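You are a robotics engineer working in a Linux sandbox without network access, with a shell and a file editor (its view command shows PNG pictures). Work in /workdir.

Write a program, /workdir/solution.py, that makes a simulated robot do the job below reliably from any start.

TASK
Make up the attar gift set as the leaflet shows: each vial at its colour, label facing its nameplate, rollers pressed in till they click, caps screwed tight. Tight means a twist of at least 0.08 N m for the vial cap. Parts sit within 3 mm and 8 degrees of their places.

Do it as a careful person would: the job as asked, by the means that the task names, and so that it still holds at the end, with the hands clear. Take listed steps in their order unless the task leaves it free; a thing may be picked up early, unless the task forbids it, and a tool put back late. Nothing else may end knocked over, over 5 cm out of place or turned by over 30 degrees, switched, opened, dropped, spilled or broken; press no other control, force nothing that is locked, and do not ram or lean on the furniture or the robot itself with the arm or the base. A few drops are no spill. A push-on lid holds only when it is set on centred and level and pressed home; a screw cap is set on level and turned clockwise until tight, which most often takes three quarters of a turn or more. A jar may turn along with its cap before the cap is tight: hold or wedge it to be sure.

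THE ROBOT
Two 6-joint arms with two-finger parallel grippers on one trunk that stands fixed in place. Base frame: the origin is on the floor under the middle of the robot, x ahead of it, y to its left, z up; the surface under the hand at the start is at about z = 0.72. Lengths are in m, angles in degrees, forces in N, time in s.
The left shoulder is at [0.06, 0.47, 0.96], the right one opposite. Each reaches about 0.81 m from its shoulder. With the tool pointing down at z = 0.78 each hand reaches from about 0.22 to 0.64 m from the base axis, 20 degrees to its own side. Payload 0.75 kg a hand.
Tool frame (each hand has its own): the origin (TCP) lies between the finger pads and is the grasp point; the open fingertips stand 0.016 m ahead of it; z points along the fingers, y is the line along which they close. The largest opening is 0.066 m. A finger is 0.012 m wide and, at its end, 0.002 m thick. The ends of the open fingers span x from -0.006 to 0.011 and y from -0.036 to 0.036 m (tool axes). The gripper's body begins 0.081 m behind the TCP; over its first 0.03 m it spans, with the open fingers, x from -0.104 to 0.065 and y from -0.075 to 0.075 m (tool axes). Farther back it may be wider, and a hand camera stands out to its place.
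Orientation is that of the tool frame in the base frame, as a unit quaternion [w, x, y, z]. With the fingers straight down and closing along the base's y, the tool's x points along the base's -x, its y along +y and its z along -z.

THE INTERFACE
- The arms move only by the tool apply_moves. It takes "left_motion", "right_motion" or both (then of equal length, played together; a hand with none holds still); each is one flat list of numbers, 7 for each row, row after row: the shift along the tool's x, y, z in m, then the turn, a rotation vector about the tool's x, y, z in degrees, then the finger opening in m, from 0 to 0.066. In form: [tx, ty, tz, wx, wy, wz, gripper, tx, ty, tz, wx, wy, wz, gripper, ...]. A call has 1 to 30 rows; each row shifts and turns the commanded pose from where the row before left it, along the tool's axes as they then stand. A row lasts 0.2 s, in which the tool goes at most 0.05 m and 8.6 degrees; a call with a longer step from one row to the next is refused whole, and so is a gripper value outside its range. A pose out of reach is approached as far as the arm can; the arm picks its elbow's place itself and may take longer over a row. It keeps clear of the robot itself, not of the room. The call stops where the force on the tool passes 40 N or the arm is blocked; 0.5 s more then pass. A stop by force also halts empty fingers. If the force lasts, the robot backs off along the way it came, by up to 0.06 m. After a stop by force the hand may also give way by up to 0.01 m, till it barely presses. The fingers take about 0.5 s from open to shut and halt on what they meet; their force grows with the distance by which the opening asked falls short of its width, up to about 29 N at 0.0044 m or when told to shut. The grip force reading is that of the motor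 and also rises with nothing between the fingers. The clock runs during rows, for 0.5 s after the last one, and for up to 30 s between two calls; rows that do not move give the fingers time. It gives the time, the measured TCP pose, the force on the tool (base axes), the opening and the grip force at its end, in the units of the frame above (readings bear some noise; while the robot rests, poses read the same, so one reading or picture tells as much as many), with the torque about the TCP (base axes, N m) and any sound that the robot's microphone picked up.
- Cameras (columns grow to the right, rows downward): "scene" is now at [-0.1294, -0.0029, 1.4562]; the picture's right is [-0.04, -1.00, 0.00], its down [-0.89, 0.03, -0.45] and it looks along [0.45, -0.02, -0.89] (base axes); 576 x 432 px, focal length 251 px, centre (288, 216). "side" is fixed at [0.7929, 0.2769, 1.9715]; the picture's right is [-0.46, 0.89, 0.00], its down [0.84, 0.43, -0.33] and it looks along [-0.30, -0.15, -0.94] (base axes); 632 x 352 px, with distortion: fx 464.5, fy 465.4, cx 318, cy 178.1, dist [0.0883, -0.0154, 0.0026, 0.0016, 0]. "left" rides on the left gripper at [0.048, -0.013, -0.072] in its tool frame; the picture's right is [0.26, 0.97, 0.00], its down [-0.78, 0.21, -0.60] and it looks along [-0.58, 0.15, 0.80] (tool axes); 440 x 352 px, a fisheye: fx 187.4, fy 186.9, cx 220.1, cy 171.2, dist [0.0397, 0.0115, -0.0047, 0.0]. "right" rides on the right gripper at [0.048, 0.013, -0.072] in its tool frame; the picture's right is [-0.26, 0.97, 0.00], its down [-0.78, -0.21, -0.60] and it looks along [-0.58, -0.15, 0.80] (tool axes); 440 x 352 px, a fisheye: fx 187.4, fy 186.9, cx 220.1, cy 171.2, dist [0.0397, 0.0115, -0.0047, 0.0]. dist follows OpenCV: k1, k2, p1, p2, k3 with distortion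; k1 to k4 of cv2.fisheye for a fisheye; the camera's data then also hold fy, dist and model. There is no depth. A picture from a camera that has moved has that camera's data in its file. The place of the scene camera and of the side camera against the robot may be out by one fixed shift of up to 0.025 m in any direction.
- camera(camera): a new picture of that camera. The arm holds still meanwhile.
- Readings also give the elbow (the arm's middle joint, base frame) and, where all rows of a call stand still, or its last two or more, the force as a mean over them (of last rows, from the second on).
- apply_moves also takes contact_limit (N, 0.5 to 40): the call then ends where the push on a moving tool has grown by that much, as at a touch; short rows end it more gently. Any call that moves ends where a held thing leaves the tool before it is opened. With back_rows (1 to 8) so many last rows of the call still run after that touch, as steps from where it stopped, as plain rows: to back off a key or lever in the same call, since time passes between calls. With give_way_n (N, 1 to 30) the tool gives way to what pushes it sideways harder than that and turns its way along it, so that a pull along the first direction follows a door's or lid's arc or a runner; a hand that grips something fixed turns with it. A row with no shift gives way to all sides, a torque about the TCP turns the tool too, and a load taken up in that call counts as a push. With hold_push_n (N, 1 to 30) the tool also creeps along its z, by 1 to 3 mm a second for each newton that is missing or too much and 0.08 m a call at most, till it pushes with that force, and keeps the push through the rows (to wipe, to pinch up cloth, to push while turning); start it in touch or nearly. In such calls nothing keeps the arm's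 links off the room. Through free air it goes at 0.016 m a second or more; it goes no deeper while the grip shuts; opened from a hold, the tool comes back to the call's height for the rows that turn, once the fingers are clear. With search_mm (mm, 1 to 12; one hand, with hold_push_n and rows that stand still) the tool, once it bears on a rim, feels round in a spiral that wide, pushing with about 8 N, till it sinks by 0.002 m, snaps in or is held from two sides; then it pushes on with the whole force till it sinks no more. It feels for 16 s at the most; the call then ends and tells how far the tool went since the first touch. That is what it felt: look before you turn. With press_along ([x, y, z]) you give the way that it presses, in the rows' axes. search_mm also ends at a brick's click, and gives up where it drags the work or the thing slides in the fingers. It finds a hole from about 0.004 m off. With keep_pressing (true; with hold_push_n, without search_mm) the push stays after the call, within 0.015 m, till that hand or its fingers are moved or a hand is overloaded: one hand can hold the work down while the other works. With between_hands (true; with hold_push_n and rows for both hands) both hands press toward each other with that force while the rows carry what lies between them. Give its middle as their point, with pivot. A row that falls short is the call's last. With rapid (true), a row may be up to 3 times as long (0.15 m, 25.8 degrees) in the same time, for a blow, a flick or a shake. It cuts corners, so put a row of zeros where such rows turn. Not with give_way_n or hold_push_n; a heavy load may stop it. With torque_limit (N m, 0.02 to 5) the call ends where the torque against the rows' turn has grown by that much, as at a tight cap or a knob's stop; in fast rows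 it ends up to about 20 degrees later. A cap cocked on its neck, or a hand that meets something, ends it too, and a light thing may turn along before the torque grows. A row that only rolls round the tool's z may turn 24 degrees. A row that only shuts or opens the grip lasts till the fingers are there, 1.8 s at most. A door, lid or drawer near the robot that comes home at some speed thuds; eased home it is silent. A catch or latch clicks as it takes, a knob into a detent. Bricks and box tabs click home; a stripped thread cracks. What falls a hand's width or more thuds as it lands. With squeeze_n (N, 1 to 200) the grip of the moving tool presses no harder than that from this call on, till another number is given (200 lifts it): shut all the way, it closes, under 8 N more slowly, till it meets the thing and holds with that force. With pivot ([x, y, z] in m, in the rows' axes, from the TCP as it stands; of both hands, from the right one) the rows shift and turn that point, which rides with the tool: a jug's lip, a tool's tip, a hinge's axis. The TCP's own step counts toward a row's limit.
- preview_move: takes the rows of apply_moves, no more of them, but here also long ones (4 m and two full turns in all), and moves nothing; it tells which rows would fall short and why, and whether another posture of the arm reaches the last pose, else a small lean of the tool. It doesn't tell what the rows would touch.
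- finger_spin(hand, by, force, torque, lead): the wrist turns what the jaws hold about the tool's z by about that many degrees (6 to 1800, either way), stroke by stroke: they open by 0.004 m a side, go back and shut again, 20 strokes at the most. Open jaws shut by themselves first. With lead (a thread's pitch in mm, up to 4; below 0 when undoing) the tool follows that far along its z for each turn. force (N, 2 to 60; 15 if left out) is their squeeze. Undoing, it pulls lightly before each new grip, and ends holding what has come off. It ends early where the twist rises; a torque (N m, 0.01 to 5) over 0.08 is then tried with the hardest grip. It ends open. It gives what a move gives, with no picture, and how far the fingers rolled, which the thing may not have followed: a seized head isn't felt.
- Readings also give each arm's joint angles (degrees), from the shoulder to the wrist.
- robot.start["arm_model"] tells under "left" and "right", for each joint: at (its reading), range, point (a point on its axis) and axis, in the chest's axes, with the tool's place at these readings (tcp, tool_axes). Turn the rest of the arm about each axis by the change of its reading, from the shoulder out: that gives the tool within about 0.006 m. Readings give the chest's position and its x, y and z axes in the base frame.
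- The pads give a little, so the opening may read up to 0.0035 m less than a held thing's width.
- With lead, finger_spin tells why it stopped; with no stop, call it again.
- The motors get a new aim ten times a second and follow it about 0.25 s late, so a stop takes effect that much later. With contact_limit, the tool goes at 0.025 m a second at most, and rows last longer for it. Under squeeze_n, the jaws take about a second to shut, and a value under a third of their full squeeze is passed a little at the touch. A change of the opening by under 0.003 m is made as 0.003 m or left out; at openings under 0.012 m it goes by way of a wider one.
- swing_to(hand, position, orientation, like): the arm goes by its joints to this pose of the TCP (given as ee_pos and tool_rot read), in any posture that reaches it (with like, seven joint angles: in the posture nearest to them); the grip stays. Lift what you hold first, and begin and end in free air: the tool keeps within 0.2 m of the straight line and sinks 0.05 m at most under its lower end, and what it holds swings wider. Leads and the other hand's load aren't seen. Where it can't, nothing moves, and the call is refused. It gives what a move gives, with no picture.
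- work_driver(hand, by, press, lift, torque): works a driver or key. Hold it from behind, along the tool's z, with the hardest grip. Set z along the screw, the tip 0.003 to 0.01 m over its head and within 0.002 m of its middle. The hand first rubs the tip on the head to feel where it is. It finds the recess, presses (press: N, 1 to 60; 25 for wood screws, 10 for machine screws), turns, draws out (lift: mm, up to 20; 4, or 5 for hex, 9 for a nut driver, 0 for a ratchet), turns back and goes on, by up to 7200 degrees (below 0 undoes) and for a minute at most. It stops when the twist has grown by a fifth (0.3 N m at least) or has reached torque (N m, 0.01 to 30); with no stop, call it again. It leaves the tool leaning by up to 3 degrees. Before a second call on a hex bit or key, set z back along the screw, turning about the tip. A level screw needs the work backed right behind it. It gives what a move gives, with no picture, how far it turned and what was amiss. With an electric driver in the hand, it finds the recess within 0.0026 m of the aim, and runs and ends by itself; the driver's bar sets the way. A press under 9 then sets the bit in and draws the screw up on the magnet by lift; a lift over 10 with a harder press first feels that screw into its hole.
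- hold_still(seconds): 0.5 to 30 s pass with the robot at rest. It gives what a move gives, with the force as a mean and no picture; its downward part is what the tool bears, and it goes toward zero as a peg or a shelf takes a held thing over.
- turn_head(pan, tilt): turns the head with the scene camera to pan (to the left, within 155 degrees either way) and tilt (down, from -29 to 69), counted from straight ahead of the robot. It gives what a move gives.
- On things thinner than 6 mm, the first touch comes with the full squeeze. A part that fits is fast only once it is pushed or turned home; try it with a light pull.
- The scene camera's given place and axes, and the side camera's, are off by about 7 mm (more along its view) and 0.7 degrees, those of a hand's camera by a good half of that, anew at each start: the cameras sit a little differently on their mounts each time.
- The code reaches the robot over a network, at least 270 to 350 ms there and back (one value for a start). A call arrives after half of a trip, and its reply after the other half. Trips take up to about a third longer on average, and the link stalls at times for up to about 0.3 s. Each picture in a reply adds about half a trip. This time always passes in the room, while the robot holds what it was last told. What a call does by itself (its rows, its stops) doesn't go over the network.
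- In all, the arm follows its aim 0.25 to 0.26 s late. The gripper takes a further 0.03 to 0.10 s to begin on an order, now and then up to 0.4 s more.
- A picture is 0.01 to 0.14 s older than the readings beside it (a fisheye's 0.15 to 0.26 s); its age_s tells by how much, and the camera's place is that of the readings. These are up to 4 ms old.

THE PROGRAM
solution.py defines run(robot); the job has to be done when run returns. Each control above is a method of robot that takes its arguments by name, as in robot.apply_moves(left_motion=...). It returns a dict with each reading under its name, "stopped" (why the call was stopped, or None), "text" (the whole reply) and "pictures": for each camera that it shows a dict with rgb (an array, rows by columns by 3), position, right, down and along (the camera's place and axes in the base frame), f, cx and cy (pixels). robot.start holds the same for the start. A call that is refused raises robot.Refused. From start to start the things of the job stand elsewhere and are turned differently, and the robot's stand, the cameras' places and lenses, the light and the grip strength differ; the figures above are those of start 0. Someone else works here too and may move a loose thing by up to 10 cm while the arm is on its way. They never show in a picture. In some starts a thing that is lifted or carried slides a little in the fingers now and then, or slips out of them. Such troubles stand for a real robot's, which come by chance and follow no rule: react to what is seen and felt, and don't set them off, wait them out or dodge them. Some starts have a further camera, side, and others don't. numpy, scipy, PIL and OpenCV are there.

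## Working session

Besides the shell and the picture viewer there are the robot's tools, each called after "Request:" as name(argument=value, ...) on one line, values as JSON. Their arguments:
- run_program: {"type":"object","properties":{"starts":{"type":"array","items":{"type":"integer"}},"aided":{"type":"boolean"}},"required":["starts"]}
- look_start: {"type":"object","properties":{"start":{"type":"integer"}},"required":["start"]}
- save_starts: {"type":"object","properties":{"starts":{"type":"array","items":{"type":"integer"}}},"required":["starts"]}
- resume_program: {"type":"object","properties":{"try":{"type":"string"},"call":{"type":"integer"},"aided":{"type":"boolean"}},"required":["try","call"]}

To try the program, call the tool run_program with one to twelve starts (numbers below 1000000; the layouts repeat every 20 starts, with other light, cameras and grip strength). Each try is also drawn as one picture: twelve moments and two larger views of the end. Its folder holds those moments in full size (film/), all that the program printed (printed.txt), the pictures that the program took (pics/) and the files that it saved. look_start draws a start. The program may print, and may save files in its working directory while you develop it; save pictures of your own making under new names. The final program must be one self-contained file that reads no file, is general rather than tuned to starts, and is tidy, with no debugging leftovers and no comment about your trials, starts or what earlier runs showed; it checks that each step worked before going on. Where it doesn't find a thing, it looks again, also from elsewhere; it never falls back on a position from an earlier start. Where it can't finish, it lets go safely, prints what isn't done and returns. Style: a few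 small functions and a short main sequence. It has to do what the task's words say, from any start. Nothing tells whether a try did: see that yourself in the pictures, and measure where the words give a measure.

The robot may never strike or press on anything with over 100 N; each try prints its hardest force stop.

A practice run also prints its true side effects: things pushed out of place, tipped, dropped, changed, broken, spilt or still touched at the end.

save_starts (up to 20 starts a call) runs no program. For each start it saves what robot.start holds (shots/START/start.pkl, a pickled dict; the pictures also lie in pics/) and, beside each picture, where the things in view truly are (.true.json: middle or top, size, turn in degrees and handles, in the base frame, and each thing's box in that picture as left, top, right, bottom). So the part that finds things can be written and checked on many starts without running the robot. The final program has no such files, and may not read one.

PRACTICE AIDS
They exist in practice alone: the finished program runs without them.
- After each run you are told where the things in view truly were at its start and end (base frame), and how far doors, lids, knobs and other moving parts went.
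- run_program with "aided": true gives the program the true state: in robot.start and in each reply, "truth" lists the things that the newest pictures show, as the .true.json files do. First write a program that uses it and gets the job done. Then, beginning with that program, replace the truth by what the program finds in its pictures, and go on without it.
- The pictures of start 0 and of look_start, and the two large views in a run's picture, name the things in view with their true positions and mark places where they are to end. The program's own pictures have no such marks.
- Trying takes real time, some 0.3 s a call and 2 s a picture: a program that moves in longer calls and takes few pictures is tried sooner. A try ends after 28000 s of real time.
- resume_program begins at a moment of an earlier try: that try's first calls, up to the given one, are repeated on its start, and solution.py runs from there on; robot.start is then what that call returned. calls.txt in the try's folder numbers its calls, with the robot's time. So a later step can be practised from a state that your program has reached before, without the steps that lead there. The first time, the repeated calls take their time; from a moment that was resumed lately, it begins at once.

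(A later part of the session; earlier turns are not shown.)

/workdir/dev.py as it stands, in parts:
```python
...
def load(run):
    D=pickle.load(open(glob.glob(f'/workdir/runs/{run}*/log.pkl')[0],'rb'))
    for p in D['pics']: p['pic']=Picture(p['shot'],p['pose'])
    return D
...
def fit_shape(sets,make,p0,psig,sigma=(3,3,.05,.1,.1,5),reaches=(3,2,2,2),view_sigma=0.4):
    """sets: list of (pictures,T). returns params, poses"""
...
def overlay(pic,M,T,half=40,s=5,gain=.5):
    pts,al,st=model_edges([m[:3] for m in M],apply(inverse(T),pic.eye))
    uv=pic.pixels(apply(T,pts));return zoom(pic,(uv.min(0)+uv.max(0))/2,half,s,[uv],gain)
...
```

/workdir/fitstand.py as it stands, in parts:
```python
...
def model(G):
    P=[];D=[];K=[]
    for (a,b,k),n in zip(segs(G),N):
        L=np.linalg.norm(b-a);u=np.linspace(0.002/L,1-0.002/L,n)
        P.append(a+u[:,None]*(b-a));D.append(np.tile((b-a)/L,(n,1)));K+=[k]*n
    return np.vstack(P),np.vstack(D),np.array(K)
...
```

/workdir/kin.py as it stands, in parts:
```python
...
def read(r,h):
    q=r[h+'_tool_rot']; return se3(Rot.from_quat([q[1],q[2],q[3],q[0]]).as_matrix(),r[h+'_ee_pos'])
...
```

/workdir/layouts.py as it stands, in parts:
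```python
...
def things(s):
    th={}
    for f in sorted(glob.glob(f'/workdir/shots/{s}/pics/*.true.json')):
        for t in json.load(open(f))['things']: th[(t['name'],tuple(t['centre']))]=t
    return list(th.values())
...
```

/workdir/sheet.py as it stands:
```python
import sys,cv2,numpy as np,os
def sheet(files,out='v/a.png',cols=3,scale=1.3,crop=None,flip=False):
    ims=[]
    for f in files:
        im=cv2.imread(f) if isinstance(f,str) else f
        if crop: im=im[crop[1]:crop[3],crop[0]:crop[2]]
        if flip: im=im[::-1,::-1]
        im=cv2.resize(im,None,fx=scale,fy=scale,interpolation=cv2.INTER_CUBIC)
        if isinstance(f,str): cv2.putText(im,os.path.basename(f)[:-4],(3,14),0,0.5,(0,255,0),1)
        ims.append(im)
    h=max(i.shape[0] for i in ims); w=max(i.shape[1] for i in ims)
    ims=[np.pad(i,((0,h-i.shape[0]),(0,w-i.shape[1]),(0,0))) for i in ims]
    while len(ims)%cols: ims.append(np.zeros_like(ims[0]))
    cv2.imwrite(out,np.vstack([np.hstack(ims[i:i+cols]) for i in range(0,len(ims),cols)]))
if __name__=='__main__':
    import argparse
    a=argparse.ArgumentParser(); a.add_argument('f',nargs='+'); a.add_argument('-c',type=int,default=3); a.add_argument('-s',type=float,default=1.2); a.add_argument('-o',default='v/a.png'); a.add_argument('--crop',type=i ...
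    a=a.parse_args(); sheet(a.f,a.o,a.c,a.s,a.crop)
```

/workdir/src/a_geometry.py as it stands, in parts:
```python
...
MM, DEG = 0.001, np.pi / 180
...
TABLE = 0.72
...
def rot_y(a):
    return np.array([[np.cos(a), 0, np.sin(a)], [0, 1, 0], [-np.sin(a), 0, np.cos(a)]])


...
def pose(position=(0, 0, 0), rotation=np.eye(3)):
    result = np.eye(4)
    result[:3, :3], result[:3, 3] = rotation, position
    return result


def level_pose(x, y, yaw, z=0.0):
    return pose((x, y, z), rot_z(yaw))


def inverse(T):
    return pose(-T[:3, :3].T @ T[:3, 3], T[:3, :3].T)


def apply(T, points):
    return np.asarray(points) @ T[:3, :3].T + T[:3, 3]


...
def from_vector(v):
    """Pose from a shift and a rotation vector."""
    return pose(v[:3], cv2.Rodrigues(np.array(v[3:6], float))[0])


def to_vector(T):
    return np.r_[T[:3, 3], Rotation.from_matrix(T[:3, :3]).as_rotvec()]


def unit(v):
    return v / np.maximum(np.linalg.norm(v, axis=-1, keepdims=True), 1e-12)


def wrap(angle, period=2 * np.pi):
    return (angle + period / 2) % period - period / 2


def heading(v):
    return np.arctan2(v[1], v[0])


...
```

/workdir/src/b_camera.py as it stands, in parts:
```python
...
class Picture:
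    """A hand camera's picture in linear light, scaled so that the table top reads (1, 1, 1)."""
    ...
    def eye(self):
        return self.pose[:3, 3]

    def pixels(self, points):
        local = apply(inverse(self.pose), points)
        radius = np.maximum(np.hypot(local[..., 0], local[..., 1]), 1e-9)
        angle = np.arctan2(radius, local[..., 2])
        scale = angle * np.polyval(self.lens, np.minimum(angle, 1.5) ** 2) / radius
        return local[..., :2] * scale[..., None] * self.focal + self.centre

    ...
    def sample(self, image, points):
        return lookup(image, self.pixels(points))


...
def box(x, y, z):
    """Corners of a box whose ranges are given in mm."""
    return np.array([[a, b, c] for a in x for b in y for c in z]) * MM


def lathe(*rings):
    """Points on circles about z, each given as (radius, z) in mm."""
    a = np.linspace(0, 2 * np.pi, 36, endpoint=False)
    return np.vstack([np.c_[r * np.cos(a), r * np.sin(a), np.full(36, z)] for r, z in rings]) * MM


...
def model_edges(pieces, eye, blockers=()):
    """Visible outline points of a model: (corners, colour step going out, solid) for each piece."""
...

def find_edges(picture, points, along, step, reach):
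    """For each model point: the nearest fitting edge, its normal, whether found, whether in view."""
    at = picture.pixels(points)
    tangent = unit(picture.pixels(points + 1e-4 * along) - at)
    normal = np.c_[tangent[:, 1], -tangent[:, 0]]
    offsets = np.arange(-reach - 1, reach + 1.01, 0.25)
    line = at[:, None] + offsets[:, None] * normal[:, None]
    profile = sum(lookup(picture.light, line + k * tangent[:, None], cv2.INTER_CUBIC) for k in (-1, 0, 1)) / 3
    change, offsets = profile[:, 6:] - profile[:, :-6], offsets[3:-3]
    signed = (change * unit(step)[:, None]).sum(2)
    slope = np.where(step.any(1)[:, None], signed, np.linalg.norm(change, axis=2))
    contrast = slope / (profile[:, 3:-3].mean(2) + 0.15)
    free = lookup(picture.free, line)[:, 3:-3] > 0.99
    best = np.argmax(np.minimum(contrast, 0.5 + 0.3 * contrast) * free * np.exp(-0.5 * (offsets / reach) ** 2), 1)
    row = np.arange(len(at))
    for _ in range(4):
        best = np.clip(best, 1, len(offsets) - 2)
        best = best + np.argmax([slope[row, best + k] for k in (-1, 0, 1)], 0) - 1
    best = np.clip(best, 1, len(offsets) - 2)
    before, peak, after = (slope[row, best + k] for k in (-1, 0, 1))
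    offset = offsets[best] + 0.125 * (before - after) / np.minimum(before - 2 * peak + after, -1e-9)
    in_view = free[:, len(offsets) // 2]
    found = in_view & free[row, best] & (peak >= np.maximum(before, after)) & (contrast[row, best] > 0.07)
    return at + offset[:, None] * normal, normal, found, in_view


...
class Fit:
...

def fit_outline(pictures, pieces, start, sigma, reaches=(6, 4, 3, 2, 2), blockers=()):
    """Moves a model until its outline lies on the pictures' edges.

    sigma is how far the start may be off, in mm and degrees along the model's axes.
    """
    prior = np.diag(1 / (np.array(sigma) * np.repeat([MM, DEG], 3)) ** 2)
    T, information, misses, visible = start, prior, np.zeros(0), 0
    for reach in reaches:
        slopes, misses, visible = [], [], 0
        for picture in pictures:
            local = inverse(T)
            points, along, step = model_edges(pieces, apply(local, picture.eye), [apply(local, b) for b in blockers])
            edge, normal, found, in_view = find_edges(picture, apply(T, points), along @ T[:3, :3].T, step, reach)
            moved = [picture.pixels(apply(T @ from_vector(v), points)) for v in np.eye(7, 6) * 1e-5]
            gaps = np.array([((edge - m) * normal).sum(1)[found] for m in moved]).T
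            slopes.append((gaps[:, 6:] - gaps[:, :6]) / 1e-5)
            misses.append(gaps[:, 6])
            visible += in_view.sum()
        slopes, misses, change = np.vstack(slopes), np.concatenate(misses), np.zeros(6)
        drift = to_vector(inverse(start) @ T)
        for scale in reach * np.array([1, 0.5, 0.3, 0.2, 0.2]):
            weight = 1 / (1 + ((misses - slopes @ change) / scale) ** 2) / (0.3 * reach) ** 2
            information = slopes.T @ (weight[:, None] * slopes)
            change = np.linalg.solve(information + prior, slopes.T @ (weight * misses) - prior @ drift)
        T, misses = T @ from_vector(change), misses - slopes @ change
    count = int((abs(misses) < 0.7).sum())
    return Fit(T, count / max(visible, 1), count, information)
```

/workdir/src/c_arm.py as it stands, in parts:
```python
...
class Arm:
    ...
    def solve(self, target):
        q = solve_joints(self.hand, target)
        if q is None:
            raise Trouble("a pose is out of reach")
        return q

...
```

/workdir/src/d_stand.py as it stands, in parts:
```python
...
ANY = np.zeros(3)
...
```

View /workdir/v/a.png

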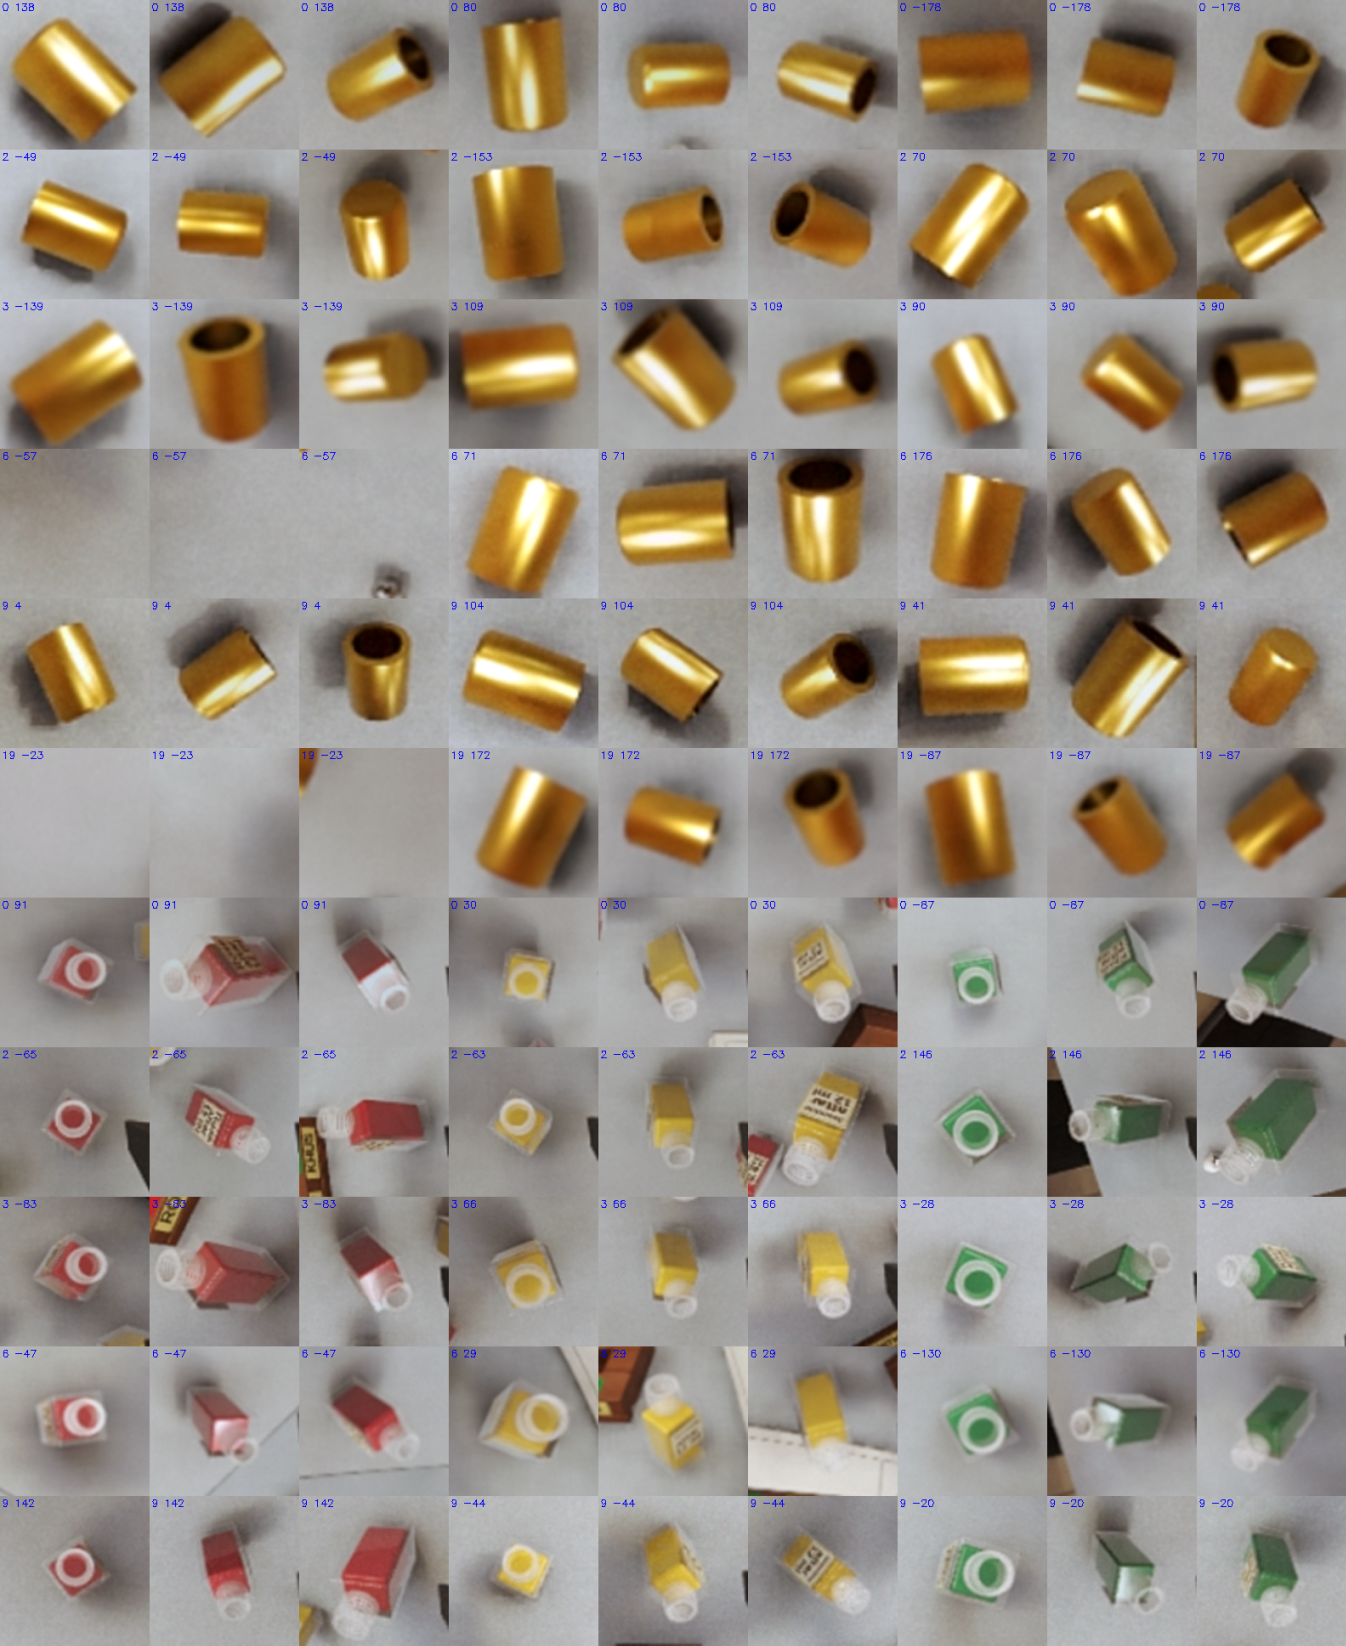

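```bash
cd /workdir && cat >> dev.py <<'E'
DS=(0,1,2,3,5,6,7,9,12,15,16,19)
def data(s):
    D=pickle.load(open(f'runs/009_start{s}/log.pkl','rb'));parts,fix,stand=pickle.load(open(f'runs/009_start{s}/parts.pkl','rb'))
    P=[p for p in D['pics'] if p['tag']]
    for p in P: p['pic']=Picture(p['shot'],p['pose'])
    return P,parts,fix,stand
E
cat > t11.py <<'E'
exec(open('dev.py').read())
import collections
C=collections.defaultdict(list);ims=[]
for s in DS:
    P,parts,fix,stand=data(s);S=[p['pic'] for p in P if p['tag']=='survey']
    c=0.002
    x,y=np.meshgrid(np.arange(.70,.18,-c),np.arange(.5,-.45,-c),indexing='ij');G=np.dstack([x,y,x*0+TABLE+.011]);V=[]
    for p in S:
        v=p.sample(p.light,G);ok=(p.sample(p.free,G)>.99)&(np.linalg.norm(G-p.eye,axis=2)<.42)&(unit(G-p.eye)[...,2]<-.55)
        v[~ok]=np.nan;V.append(v)
    M=np.nan_to_num(np.nanmedian(V,0));N=(~np.isnan(np.array(V)[...,0])).sum(0)
    im=(np.clip(M*.5,0,1)**(1/2.2)*255).astype(np.uint8)[:,:,::-1].copy();im[N<3]//=2;ims.append(im)
    for t,cc in parts:
        i,j=int(round((.7-cc[0])/c)),int(round((.5-cc[1])/c));r=1 if 'roller' in t['name'] else 2
        C[t['name']].append(np.r_[np.median(M[i-r:i+r+1,j-r:j+r+1].reshape(-1,3),0),N[i,j],np.median(M[i-10:i+11,j-10:j+11].reshape(-1,3),0)[1]])
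    tan=(M[...,0]>1.5*M[...,2])&(M[...,1]>.5*M[...,0])&(y>.08)&(x>.25)&(x<.62);n,l,st_,ce=cv2.connectedComponentsWithStats(tan.astype(np.uint8));k=1+st_[1:,4].argmax()
    C['rack'].append(np.r_[np.median(M[l==k],0),st_[k,2]*2,st_[k,3]*2])
for k,v in C.items():
    v=np.array(v);f=np.c_[v[:,0],v[:,1]/v[:,0],v[:,2]/v[:,0],v[:,3:],v[:,1]/v[:,4]];print(k);print(np.percentile(f,[0,10,50,90,100],axis=0))
sheet(ims,'v/a.png',3,1.1)
E
python t11.py 2>/dev/null
```

```text
rose attar vial
[[0.44 0.18 0.16 1.   0.42 0.24]
 [0.45 0.19 0.17 2.1  0.43 0.24]
 [0.63 0.24 0.2  4.   0.49 0.31]
 [0.73 0.36 0.29 5.9  0.58 0.44]
 [1.17 0.36 0.3  7.   0.75 0.5 ]]
jasmine attar vial
[[0.61 0.54 0.06 2.   0.6  0.53]
 [0.74 0.57 0.09 2.   0.6  0.63]
 [0.86 0.65 0.12 4.   0.66 0.89]
 [1.02 0.76 0.29 5.   0.71 1.05]
 [1.06 0.79 0.31 5.   0.76 1.1 ]]
khus attar vial
[[0.09 0.81 0.43 3.   0.48 0.3 ]
 [0.1  1.29 0.64 3.   0.49 0.34]
 [0.13 1.73 0.88 4.   0.55 0.51]
 [0.23 2.36 0.94 5.   0.58 0.6 ]
 [0.29 3.37 1.18 5.   0.62 0.68]]
roller plug
[[0.94 0.89 0.82 2.   0.51 0.92]
 [1.43 0.95 0.87 3.   0.79 1.61]
 [1.62 0.98 0.96 4.   0.91 1.79]
 [1.8  1.01 0.99 5.   0.98 1.98]
 [1.93 1.02 1.03 6.   1.05 2.44]]
vial cap
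[[0.68 0.3  0.01 2.   0.34 0.41]
 [0.73 0.37 0.02 3.   0.42 0.56]
 [1.05 0.54 0.08 5.   0.52 1.1 ]
 [1.54 0.69 0.2  6.   0.65 1.69]
 [1.85 0.78 0.31 7.   0.77 2.87]]
rack
[[  0.36   0.63   0.21 148.    26.     0.01]
 [  0.39   0.64   0.21 148.2   28.2    0.01]
 [  1.29   0.68   0.24 152.    48.     0.02]
 [  1.35   0.71   0.36 420.    53.6    0.02]
 [  1.35   0.71   0.37 420.    56.     0.02]]
```

View /workdir/v/a.png

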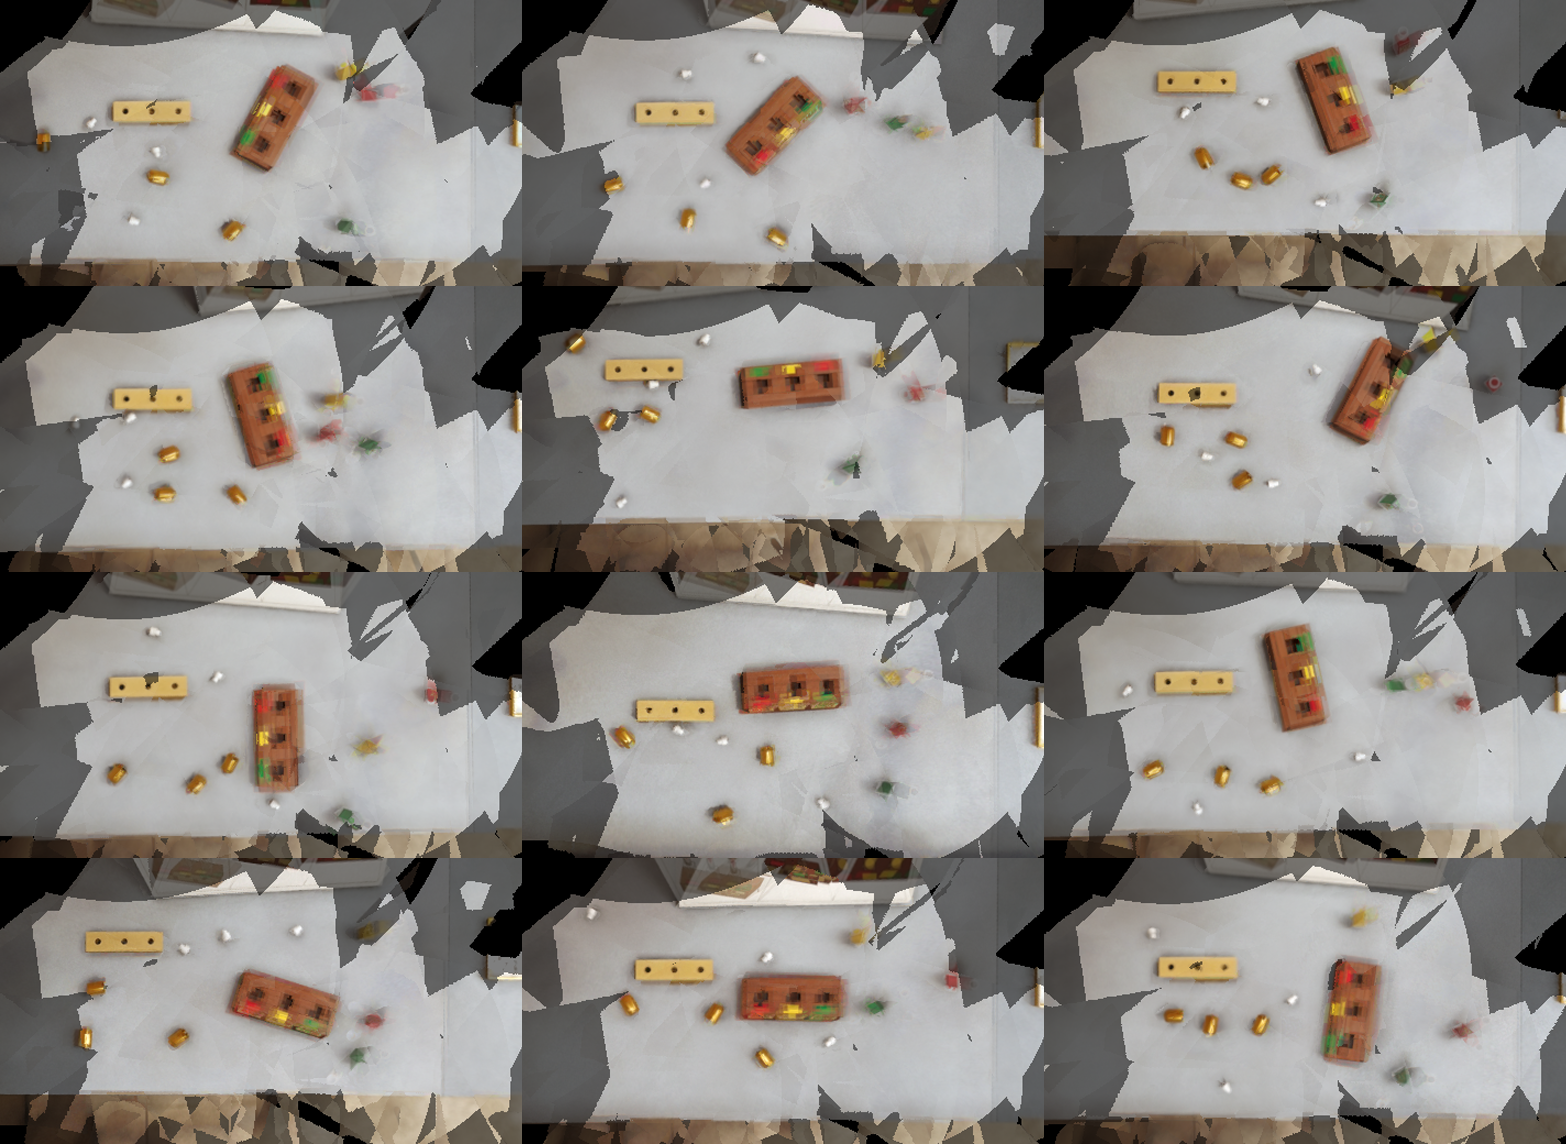

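```bash
cd /workdir && cat > t12.py <<'E'
exec(open('dev.py').read())
sets=[]
for s in (0,1,2,5,6,7,9,12,16):
    P,parts,fix,stand=data(s)
    for k,(t,c) in enumerate(parts):
        if 'roller' in t['name']:
            if s==0: print(t)
            pics=[p['pic'] for p in P if p['tag'].startswith('close %d '%k)]
            sets.append((pics,level_pose(c[0],c[1],(t['yaw']+180)*DEG+heading(fix[:,0]),TABLE+.007)))
W=np.ones(3)*-1
def make(p):
    r0,r1,r2,r3,z1,z2,tilt,rb,zb=p
    T=pose((0,0,0),rot_y((90-tilt)*DEG))@pose((0,0,-.0105))
    ball=lathe(*[(rb*np.cos(a),zb+rb*np.sin(a)) for a in (0,.4,.8,1.2,1.5)])
    return [(apply(T,lathe((r0,0),(r1,z1))),W,True),(apply(T,lathe((r2,z1),(r3,z2))),W,True),(apply(T,ball),ANY,True)]
p0=[4.7,4.7,7.2,6.5,8,17,0,4.5,16]
M=make(p0);sets=[(pics,fit_outline(pics,M,T,(4,4,2,.1,.1,5)).pose) for pics,T in sets]
p,Ts=fit_shape(sets,make,p0,np.array([1,1,1,1,1,1,10,.5,1]),sigma=(2,2,1,.05,.05,3))
print([round((T[2,3]-TABLE)*1e3,1) for T in Ts])
M=make(p);sheet([overlay(pic,M,T,20,4,.42) for (pics,_),T in list(zip(sets,Ts))[3:12] for pic in pics],'v/a.png',9,1)
E
time python t12.py
```

```text
{'name': 'roller plug', 'centre': [0.428, 0.218, 0.727], 'size': [0.014, 0.014, 0.021], 'yaw': -162.0, 'tilt': 90, 'foot_top_z': [0.72, 0.734]}
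{'name': 'roller plug', 'centre': [0.479, 0.336, 0.727], 'size': [0.014, 0.014, 0.021], 'yaw': -47.0, 'tilt': 90, 'foot_top_z': [0.72, 0.734]}
{'name': 'roller plug', 'centre': [0.3, 0.26, 0.727], 'size': [0.014, 0.014, 0.021], 'yaw': -111.0, 'tilt': 90, 'foot_top_z': [0.72, 0.734]}
[ 4.22  4.84  6.84  6.7   7.93 16.    0.7   2.73 18.24] med 0.244 2476
[ 4.09  4.87  6.81  6.8   7.92 16.07 -2.36  2.83 17.76] med 0.264 2649
[ 4.03  4.92  6.83  6.81  8.07 16.05 -2.63  3.12 17.25] med 0.269 2544
[ 4.06  4.89  6.82  6.81  8.   15.97 -2.52  3.59 16.53] med 0.261 2466
[np.float64(6.3), np.float64(7.3), np.float64(7.1), np.float64(6.4), np.float64(7.5), np.float64(7.3), np.float64(8.0), np.float64(9.8), np.float64(10.5), np.float64(6.1), np.float64(7.9), np.float64(10.3), np.float64(6.5), np.float64(7.3), np.float64(7.7), np.float64(7.4), np.float64(8.4), np.float64(8.3), np.float64(8.3), np.float64(9.7), np.float64(7.0), np.float64(7.2), np.float64(9.1), np.float64(8.1), np.float64(7.9), np.float64(8.1), np.float64(7.5)]
real	8m26.784s
user	8m34.739s
sys	0m0.464s
```

View /workdir/v/a.png

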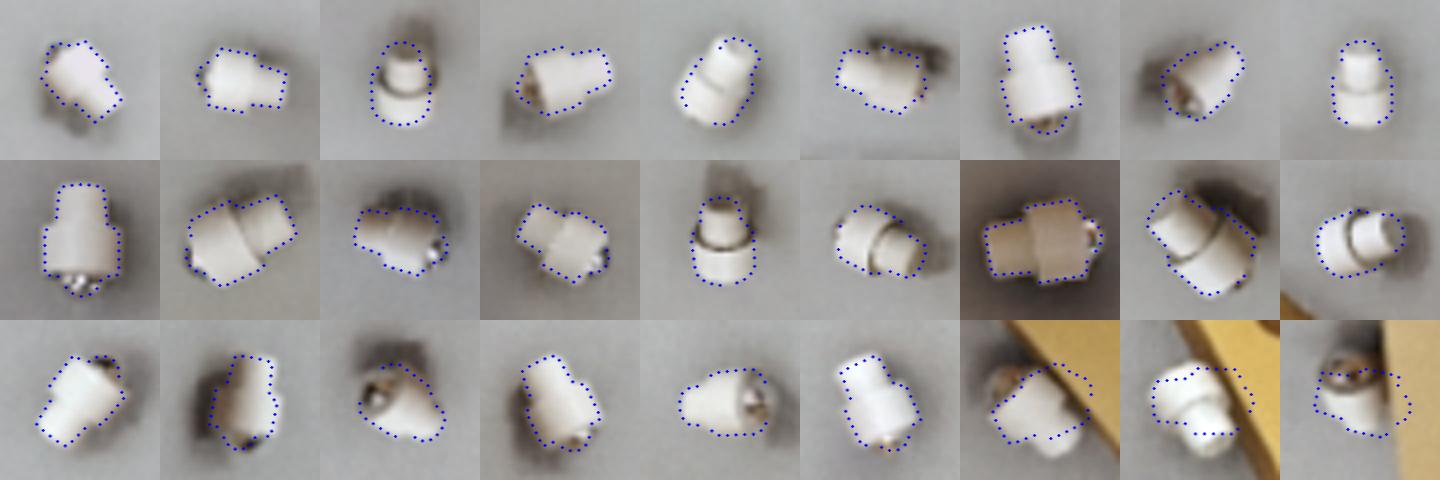

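```bash
cd /workdir && python - <<'E'
from layouts import things
import pickle,collections
for s in range(20):
    print(s,[(t['tilt'],t['foot_top_z'][1]) for t in things(s) if t['name']=='roller plug'],[t['tilt'] for t in things(s) if t['name']=='vial cap'],end=' | ')
D=pickle.load(open('runs/009_start5/log.pkl','rb'));o=None
for p in D['pics']:
    r=[(t['centre'],t['yaw'],t['tilt']) for t in p['truth'] if t['name']=='roller plug' and abs(t['centre'][1]-.26)<.03]
    if r and r!=o: print(p['n'],p['tag'],r);o=r
for s in (6,19):
  D=pickle.load(open(f'runs/009_start{s}/log.pkl','rb'));o=None;last=None
  for p in D['pics']:
    r=[(t['centre'],t['yaw']) for t in p['truth'] if t['name']=='vial cap' and t['centre'][1]<(.2 if s==6 else .15) and t['centre'][0]<.4]
    if r and r!=o: print(s,p['n'],p['tag'],r,p['hand'],p['tool'][:3,3].round(3),'prev',last);o=r
    last=p['tool'][:3,3].round(3)
E
```

```text
0 [(90, 0.734), (90, 0.734), (90, 0.734)] [90, 90, 90] | 1 [(90, 0.734)] [90, 90, 90] | 2 [(90, 0.734), (90, 0.734), (90, 0.734)] [90, 90, 90] | 3 [(90, 0.734), (90, 0.734), (90, 0.734)] [90, 90, 90] | 4 [(90, 0.734), (90, 0.734), (90, 0.734)] [90, 90, 90] | 5 [(90, 0.734), (90, 0.734), (90, 0.736)] [90, 90, 90] | 6 [(90, 0.734), (90, 0.734), (90, 0.734)] [90, 90, 90] | 7 [(90, 0.734), (90, 0.734), (90, 0.734)] [90, 90, 90] | 8 [(90, 0.734), (90, 0.734), (90, 0.734)] [90, 90, 90] | 9 [(90, 0.734), (90, 0.734), (90, 0.734)] [90, 90, 90] | 10 [(90, 0.734), (90, 0.734), (90, 0.734)] [90, 90, 90] | 11 [(90, 0.734), (90, 0.734), (90, 0.734)] [90, 90, 90] | 12 [(90, 0.734), (90, 0.734), (90, 0.734)] [90, 90, 90] | 13 [(90, 0.734), (90, 0.734), (90, 0.734)] [90, 90, 90] | 14 [(90, 0.734), (90, 0.734), (90, 0.734)] [90, 90, 90] | 15 [(90, 0.734), (90, 0.734), (90, 0.734)] [90, 90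, 90] | 16 [(90, 0.734), (90, 0.734), (90, 0.734)] [90, 90, 90] | 17 [(90, 0.734), (90, 0.734), (90, 0.734)] [90, 90, 90] | 18 [(90, 0.734), (90, 0.734), (90, 0.734)] [90, 90, 90] | 19 [(90, 0.734), (90, 0.734), (90, 0.734)] [90, 90, 90] | 4  [([0.523, 0.26, 0.727], -174.0, 90)]
6 4  [([0.341, 0.142, 0.731], -57.0)] left [0.412 0.069 0.916] prev None
6 70 close 3 roller plug [([0.32, 0.193, 0.732], -159.0)] left [0.318 0.087 0.779] prev [0.362 0.125 0.812]
19 4  [([0.395, 0.112, 0.731], -23.0)] left [0.413 0.069 0.913] prev None
19 74 close 4 vial cap [([0.343, 0.12, 0.732], 85.0)] left [0.38  0.135 0.779] prev [0.283 0.227 0.796]
```

```bash
cd /workdir && cat > src/d_things.py <<'E'
# ---------------------------------------------------------------- the loose parts
@dataclass(eq=False)
class Kind:
    """A part's model. Its frame has the origin at the bottom and z toward the top."""
    name: str
    pieces: list
    radius: float
    length: float
    rests: dict
    symmetry: int


def lying(radius, middle, tilt=0.0):
    return pose((0, 0, radius), rot_y((90 - tilt) * DEG)) @ pose((0, 0, -middle))


def vial_kind(name, colour):
    core = np.vstack([box((-9.5, 9.5), (-8.7, 8.7), (6.5, 43.5)), box((-8.7, 8.7), (-9.5, 9.5), (6.5, 43.5))])
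    pieces = [(core, 1 - np.array(colour) / max(colour), True), (lathe((7.3, 50), (7.3, 60)), -np.ones(3), True)]
    return Kind(name, pieces, 0.012, 0.060, {"upright": pose(), "lying": lying(0.012, 0.025)}, 4)


VIALS = [vial_kind("rose", (1, 0.1, 0.1)), vial_kind("jasmine", (1, 0.8, 0.1)), vial_kind("khus", (0.2, 1, 0.4))]
ROLLER = Kind("roller", [(lathe((4.1, 0), (4.9, 8)), -np.ones(3), True), (lathe((6.9, 8), (6.9, 16)), -np.ones(3), True),
                         (lathe((4, 17), (3, 19), (1, 20.4)), ANY, True)], 0.007, 0.0205,
              {"lying": lying(0.007, 0.010), "tipped": lying(0.00725, 0.010, 19), "upright": pose()}, 1)
CAP = Kind("cap", [(lathe((11.2, 0), (11.2, 28), (10.6, 29.4), (9.2, 30)), np.array([-0.3, 0, 1]), True)], 0.0112, 0.030,
           {"lying": lying(0.0112, 0.015), "upright": pose()}, 2)
E
cat > t13.py <<'E'
exec(open('dev.py').read())
import time
def fits(pics,kind,spot):
    out=[]
    for name,rest in kind.rests.items():
        pieces=[(apply(rest,c),s,o) for c,s,o in kind.pieces]
        span={'upright':90 if kind in VIALS else 1}.get(name,180 if kind is CAP else 360)
        for yaw in range(0,span,30):
            f=fit_outline(pics,pieces,level_pose(*spot[:2],yaw*DEG,TABLE),(4,4,1.2,.1,.1,20),(5,3,2,2))
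            out.append((f.score,name,f,rest))
    return sorted(out,key=lambda o:-o[0])
rng=np.random.default_rng(0);which=sys.argv[1];ims=[]
for s in DS:
    P,parts,fix,stand=data(s)
    for k,(t,c) in enumerate(parts):
        if which not in t['name']: continue
        kind=[K for K in VIALS+[ROLLER,CAP] if K.name in t['name']][0]
        pics=[p['pic'] for p in P if p['tag'].startswith('close %d '%k)][:int(sys.argv[2])]
        t0=time.time();F=fits(pics,kind,c+rng.normal(size=3)*.002);sc,name,f,rest=F[0]
        per={'roller':360,'cap':180}.get(kind.name,90)
        e=lambda f:wrap(heading(f.pose[:,0])/DEG-t['yaw']-180-heading(fix[:,0])/DEG,per)
        other=[(round(o[0],2),o[1],round(e(o[2]))) for o in F if (o[1]=='upright')!=(name=='upright') or abs(wrap(e(o[2])-e(f),per))>20][:1]
        print(s,name,'%.2f n%d e%.1f'%(sc,f.count,e(f)),((f.pose[:3,3]-[*c[:2],TABLE])*1e3).round(1),other,[round(o[0],2) for o in F if o[1]=='tipped'][:1])
print(time.time()-t0)
E
python t13.py roller 3 > v/r.txt & python t13.py cap 3 > v/c.txt; wait; paste v/r.txt v/c.txt | sed 's/np.float64//g'
```

```text
0 lying 0.65 n52 e0.0 [ 0.  -0.4 -0.4] [((0.41), 'tipped', 27)] [(0.48)]	0 lying 0.80 n153 e-0.4 [-0.2  1.4  0.3] [((0.24), 'lying', -60)] []
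0 lying 0.62 n49 e-3.6 [0.9 0.4 0.6] [((0.42), 'lying', -150)] [(0.5)]	0 lying 0.59 n105 e0.3 [0.2 1.3 0.7] [((0.26), 'upright', -62)] []
0 lying 0.71 n64 e0.6 [ 1.   0.9 -0.5] [((0.45), 'lying', -176)] [(0.59)]	0 lying 0.78 n139 e-0.9 [0.1 1.2 2.3] [((0.29), 'lying', 88)] []
1 lying 0.58 n47 e4.3 [-0.1  3.  -0.3] [((0.47), 'tipped', -17)] [(0.47)]	1 lying 0.60 n98 e0.2 [-0.4  4.8  0.5] [((0.27), 'lying', -87)] []
1 lying 0.55 n46 e-2.3 [ 0.3 -1.6  0.7] [((0.39), 'tipped', 26)] [(0.39)]	1 lying 0.83 n143 e-0.4 [2.  3.6 0.3] [((0.19), 'lying', -86)] []
1 lying 0.71 n67 e-0.0 [ 2.8 -0.6  0.3] [((0.48), 'tipped', 172)] [(0.49)]	1 lying 0.76 n129 e0.5 [ 4.1  4.1 -0.3] [((0.23), 'lying', 85)] []
2 lying 0.66 n65 e0.0 [0.  1.9 0.9] [((0.42), 'tipped', 37)] [(0.42)]	2 lying 0.73 n119 e0.6 [ 0.5 -0.5  0.5] [((0.35), 'upright', 78)] []
2 tipped 0.49 n41 e3.3 [-0.1  0.1  0.9] [((0.42), 'upright', 104)] [(0.49)]	2 lying 0.66 n116 e-0.0 [ 0.1 -0.9  2.1] [((0.25), 'upright', -13)] []
2 lying 0.72 n72 e0.7 [-0.7  0.9  3.3] [((0.42), 'upright', 19)] [(0.53)]	2 lying 0.71 n137 e0.1 [1.1 0.6 1.9] [((0.27), 'lying', -62)] []
3 lying 0.40 n34 e-174.2 [0.4 2.5 0.9] [((0.39), 'tipped', -102)] [(0.39)]	3 lying 0.63 n122 e-0.5 [-0.2  2.3  0.8] [((0.25), 'upright', -47)] []
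3 lying 0.56 n48 e1.5 [2.3 0.7 1.5] [((0.4), 'lying', 32)] [(0.43)]	3 lying 0.71 n136 e0.5 [1.3 2.4 0.8] [((0.21), 'lying', 29)] []
3 tipped 0.47 n44 e8.7 [3.4 1.6 0.1] [((0.44), 'lying', 141)] [(0.47)]	3 lying 0.66 n110 e-0.4 [0.9 4.7 0.1] [((0.28), 'upright', -88)] []
5 tipped 0.60 n48 e-3.4 [-3.5 -2.4  0.1] [((0.39), 'tipped', -104)] [(0.6)]	5 lying 0.58 n116 e1.8 [-2.8 -0.4  0.4] [((0.21), 'lying', 49)] []
5 lying 0.60 n54 e2.0 [-1.8 -0.4  1.3] [((0.46), 'lying', 148)] [(0.43)]	5 lying 0.70 n130 e0.8 [-3.5 -0.9  0.6] [((0.25), 'lying', -29)] []
5 lying 0.37 n31 e77.0 [-1.2 -0.1  1. ] [((0.36), 'lying', -126)] [(0.35)]	5 lying 0.24 n49 e-16.4 [-0.8  2.7 -0.8] [((0.23), 'lying', -88)] []
6 lying 0.58 n55 e0.1 [-0.8  1.5 -0.3] [((0.43), 'tipped', 180)] [(0.5)]	6 lying 0.04 n7 e-27.2 [ 3.2 -3.3  0.6] [((0.01), 'upright', 56)] []
6 lying 0.81 n94 e0.4 [ 0.7  2.  -0. ] [((0.38), 'lying', -83)] [(0.53)]	6 lying 0.74 n153 e-0.4 [0.3 2.  0. ] [((0.23), 'lying', -37)] []
6 tipped 0.61 n50 e-7.1 [ 1.6  0.1 -0.2] [((0.48), 'tipped', -66)] [(0.61)]	6 lying 0.62 n112 e0.1 [1.1 1.  0.1] [((0.25), 'lying', -83)] []
7 lying 0.59 n52 e1.0 [ 1.2 -1.1  0.5] [((0.39), 'tipped', 158)] [(0.51)]	7 lying 0.80 n132 e0.4 [0.2 2.1 0.8] [((0.22), 'lying', -85)] []
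7 lying 0.78 n62 e-0.6 [ 1.5 -2.5  1.5] [((0.46), 'tipped', -179)] [(0.6)]	7 lying 0.92 n163 e-0.4 [1.  0.7 1.2] [((0.23), 'upright', 16)] []
7 lying 0.52 n42 e6.4 [-0.4  1.8  1.1] [((0.37), 'lying', 149)] [(0.39)]	7 lying 0.85 n161 e-0.9 [2.  0.4 1.1] [((0.24), 'upright', 30)] []
9 lying 0.71 n59 e2.1 [0.4 0.1 1.1] [((0.44), 'lying', 156)] [(0.45)]	9 lying 0.75 n120 e0.4 [0.9 0.2 1.5] [((0.26), 'lying', 46)] []
9 lying 0.76 n71 e1.0 [0.3 0.1 2.1] [((0.57), 'lying', 30)] [(0.62)]	9 lying 0.73 n124 e1.6 [1.5 0.3 2.1] [((0.39), 'upright', 66)] []
9 tipped 0.62 n64 e0.8 [ 0.4 -1.6  1.2] [((0.42), 'upright', 144)] [(0.62)]	9 lying 0.82 n142 e0.3 [0.6 0.1 2.4] [((0.25), 'lying', 82)] []
12 lying 0.60 n49 e-0.6 [0.2 0.5 0.2] [((0.41), 'upright', 168)] [(0.53)]	12 lying 0.78 n133 e0.8 [-0.4  1.5  0.9] [((0.28), 'lying', -84)] []
12 lying 0.60 n56 e1.5 [-2.  -0.1  2.2] [((0.35), 'lying', -154)] [(0.51)]	12 lying 0.74 n118 e0.3 [-0.5  0.7  0.7] [((0.31), 'upright', 24)] []
12 lying 0.54 n43 e2.9 [-0.2  1.4  1.4] [((0.35), 'lying', -37)] [(0.49)]	12 lying 0.72 n123 e0.3 [-0.8  0.8  0.6] [((0.32), 'lying', -87)] []
15 lying 0.66 n59 e-0.5 [0.3 0.1 2. ] [((0.39), 'lying', -23)] [(0.5)]	15 lying 0.82 n130 e0.7 [0.9 0.1 1.4] [((0.25), 'lying', 69)] []
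15 lying 0.69 n59 e0.4 [ 1.3 -1.1  0.8] [((0.52), 'tipped', -21)] [(0.52)]	15 lying 0.86 n145 e-0.1 [2.3 0.4 1.9] [((0.27), 'lying', 86)] []
15 lying 0.45 n35 e-2.5 [ 0.7 -1.8 -0.2] [((0.41), 'lying', -34)] [(0.44)]	15 lying 0.80 n125 e-0.6 [ 1.7 -1.2  1. ] [((0.28), 'lying', 39)] []
16 lying 0.69 n66 e1.6 [-0.1 -0.6  0.8] [((0.48), 'lying', 150)] [(0.48)]	16 lying 0.82 n146 e0.5 [-0.9 -0.2  1.5] [((0.33), 'lying', -34)] []
16 lying 0.64 n65 e2.8 [-2.7  0.8  0.5] [((0.43), 'tipped', 157)] [(0.57)]	16 lying 0.73 n129 e-0.1 [-2.2 -0.1  0.3] [((0.23), 'lying', 58)] []
16 lying 0.58 n55 e0.4 [-0.2 -0.2  0.6] [((0.47), 'upright', 45)] [(0.49)]	16 lying 0.83 n148 e0.7 [-1.7 -0.3  1.1] [((0.28), 'lying', -88)] []
19 lying 0.57 n48 e-0.6 [-0.2  0.9 -0.1] [((0.37), 'tipped', 125)] [(0.5)]	19 lying 0.00 n0 e22.7 [-2.8  1.   0. ] [((0.0), 'lying', 53)] []
19 lying 0.60 n61 e-1.8 [-0.1  0.5  0.5] [((0.41), 'lying', -143)] [(0.47)]	19 lying 0.80 n139 e-0.3 [ 0.7  1.2 -0.8] [((0.3), 'lying', 30)] []
19 lying 0.72 n68 e0.4 [1.3 1.6 0.7] [((0.35), 'lying', 155)] [(0.42)]	19 lying 0.88 n155 e-0.5 [ 1.2  1.7 -0.3] [((0.28), 'lying', -60)] []
0.5537872314453125	0.09809732437133789
```

```bash
cd /workdir && python - <<'E'
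s=open('src/b_camera.py').read()
i=s.index('def fit_outline')
s=s[:i]+'''def fit_outline(pictures, pieces, start, sigma, reaches=(6, 4, 3, 2, 2), blockers=()):
    """Moves a model until its outline lies on the pictures' edges.

    sigma is how far the start may be off, in mm and degrees along the model's axes.
    Of several pictures, each may slide by about a pixel.
    """
    slide = [0.5 if len(pictures) > 1 else 0.001] * (2 * len(pictures))
    prior = np.diag(1 / np.r_[np.array(sigma) * np.repeat([MM, DEG], 3), slide] ** 2)
    T, slides = start, np.zeros((len(pictures), 2))
    for reach in reaches:
        slopes, misses, visible = [], [], 0
        for k, picture in enumerate(pictures):
            local = inverse(T)
            points, along, step = model_edges(pieces, apply(local, picture.eye), [apply(local, b) for b in blockers])
            moved = [picture.pixels(apply(T @ from_vector(v), points)) + slides[k] for v in np.eye(7, 6) * 1e-5]
            tangent = unit(picture.pixels(apply(T, points + 1e-4 * along)) + slides[k] - moved[6])
            edge, normal, found, in_view = find_edges(picture, moved[6], tangent, step, reach)
            gaps = np.array([((edge - m) * normal).sum(1)[found] for m in moved]).T
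            slopes.append(np.c_[(gaps[:, 6:] - gaps[:, :6]) / 1e-5, np.kron(np.eye(len(pictures))[k], normal[found])])
            misses.append(gaps[:, 6])
            visible += in_view.sum()
        slopes, misses, change = np.vstack(slopes), np.concatenate(misses), np.zeros(len(prior))
        drift = np.r_[to_vector(inverse(start) @ T), slides.ravel()]
        for scale in reach * np.array([1, 0.5, 0.3, 0.2, 0.2]):
            weight = 1 / (1 + ((misses - slopes @ change) / scale) ** 2) / (0.3 * reach) ** 2
            information = slopes.T @ (weight[:, None] * slopes)
            change = np.linalg.solve(information + prior, slopes.T @ (weight * misses) - prior @ drift)
        T, slides, misses = T @ from_vector(change), slides + change[6:].reshape(-1, 2), misses - slopes @ change
    count = int((abs(misses) < 0.7).sum())
    return Fit(T, count / max(visible, 1), count, information[:6, :6])
'''
s=s.replace('''def find_edges(picture, points, along, step, reach):
    """For each model point: the nearest fitting edge, its normal, whether found, whether in view."""
    at = picture.pixels(points)
    tangent = unit(picture.pixels(points + 1e-4 * along) - at)
''','''def find_edges(picture, at, tangent, step, reach):
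    """For each pixel of an outline: the nearest fitting edge, its normal, whether found, whether in view."""
''')
open('src/b_camera.py','w').write(s)
E
cat > t13.py <<'E'
exec(open('dev.py').read())
import time
def fits(pics,kind,spot):
    out=[]
    for name,rest in kind.rests.items():
        pieces=[(apply(rest,c),s,o) for c,s,o in kind.pieces]
        span={'upright':90 if kind in VIALS else 1}.get(name,180 if kind is CAP else 360)
        for yaw in range(0,span,30):
            f=fit_outline(pics,pieces,level_pose(*spot[:2],yaw*DEG,TABLE),(4,4,.6,.1,.1,20),(5,3,2,2,2))
            out.append((f.score,name,f,rest,pieces))
    return sorted(out,key=lambda o:-o[0])
rng=np.random.default_rng(0);which=sys.argv[1];ims=[];S=[]
for s in DS:
    P,parts,fix,stand=data(s)
    for k,(t,c) in enumerate(parts):
        if which not in t['name']: continue
        kind=[K for K in VIALS+[ROLLER,CAP] if K.name in t['name']][0]
        pics=[p['pic'] for p in P if p['tag'].startswith('close %d '%k)][:int(sys.argv[2])]
        F=fits(pics,kind,c+rng.normal(size=3)*.002);sc,name,f,rest,pieces=F[0]
        per={'roller':360,'cap':180}.get(kind.name,90)
        e=lambda f:wrap(heading(f.pose[:,0])/DEG-t['yaw']-180-heading(fix[:,0])/DEG,per)
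        other=[(round(o[0],2),o[1],round(e(o[2]))) for o in F if (o[1]=='upright')!=(name=='upright') or abs(wrap(e(o[2])-e(f),per))>25][:1]
        S.append((sc,sc-other[0][0],abs(e(f))))
        if sc<.65 or sc-other[0][0]<.15 or abs(e(f))>5:
            print(s,name,'%.2f n%d e%.1f'%(sc,f.count,e(f)),((f.pose[:3,3]-[*c[:2],TABLE])*1e3).round(1),other)
            ims+=[overlay(p,pieces,f.pose,{'roller':20,'cap':30}.get(kind.name,44),4,.42) for p in pics]
print(np.percentile(S,[10,50,90],axis=0))
sheet([cv2.resize(i,(160,160)) for i in ims],'v/%s.png'%which,9,1)
E
(python t13.py roller 3 > v/r.txt & (python t13.py cap 3;python t13.py attar 3) > v/c.txt; wait; cat v/r.txt v/c.txt | sed 's/np.float64//g')
```

```text
1 lying 0.64 n52 e-2.1 [ 0.2  3.2 -0.2] [((0.37), 'lying', -150)]
2 lying 0.57 n52 e1.2 [0.4 0.  1.1] [((0.42), 'tipped', -148)]
3 lying 0.47 n40 e-175.5 [0.5 2.4 0.3] [((0.43), 'tipped', 2)]
3 lying 0.65 n55 e-0.1 [2.3 0.7 0.7] [((0.4), 'lying', 31)]
3 lying 0.65 n62 e1.8 [3.3 2.4 0.7] [((0.51), 'lying', 145)]
5 lying 0.67 n56 e88.7 [-2.3 -0.1  0.6] [((0.41), 'tipped', -54)]
6 lying 0.64 n55 e-1.6 [ 1.3 -0.2  0.3] [((0.5), 'tipped', -66)]
7 lying 0.64 n61 e-0.3 [ 1.2 -1.3  0.3] [((0.4), 'lying', 137)]
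12 lying 0.61 n50 e-0.9 [0.2 0.6 0. ] [((0.41), 'tipped', -77)]
12 lying 0.62 n58 e1.6 [-1.6  0.   1.1] [((0.38), 'lying', -152)]
12 lying 0.61 n48 e-0.2 [0.  1.  0.5] [((0.41), 'lying', 142)]
15 lying 0.63 n48 e-1.6 [ 0.7 -1.6 -0.2] [((0.47), 'lying', -157)]
16 lying 0.61 n54 e-0.4 [-0.3 -0.2  0.3] [((0.43), 'lying', 69)]
19 lying 0.61 n51 e-0.2 [-0.2  1.  -0.1] [((0.38), 'lying', 133)]
19 lying 0.63 n65 e-0.5 [-0.3  0.3  0.1] [((0.42), 'lying', -151)]
[[0.61 0.16 0.12]
 [0.67 0.25 0.76]
 [0.8  0.34 2.41]]
5 lying 0.30 n62 e-87.1 [3.  0.  1.3] [((0.29), 'lying', -16)]
6 lying 0.03 n5 e-30.3 [ 3.9 -3.5  0.1] [((0.01), 'upright', 58)]
19 lying 0.00 n0 e22.7 [-2.8  1.   0. ] [((0.0), 'lying', 53)]
[[0.82 0.48 0.04]
 [0.88 0.59 0.4 ]
 [0.92 0.66 1.19]]
0 upright 0.60 n96 e-5.2 [-0.  -0.6 -0.5] [((0.3), 'lying', -3)]
2 upright 0.63 n113 e1.0 [-1.2  0.5 -0. ] [((0.35), 'upright', 31)]
3 upright 0.61 n114 e1.0 [-1.2  0.2  0. ] [((0.3), 'lying', -8)]
5 upright 0.53 n103 e7.4 [ 1.  -0.4  0.6] [((0.4), 'upright', -25)]
6 upright 0.57 n112 e-1.3 [-1.1 -0.7 -0.8] [((0.31), 'upright', -31)]
15 upright 0.55 n117 e10.3 [-0.2  0.1  1.2] [((0.4), 'upright', -34)]
19 upright 0.60 n118 e-2.8 [-1.2 -1.6  0. ] [((0.44), 'upright', 38)]
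[[0.6  0.24 0.29]
 [0.7  0.35 0.94]
 [0.76 0.43 2.81]]
```

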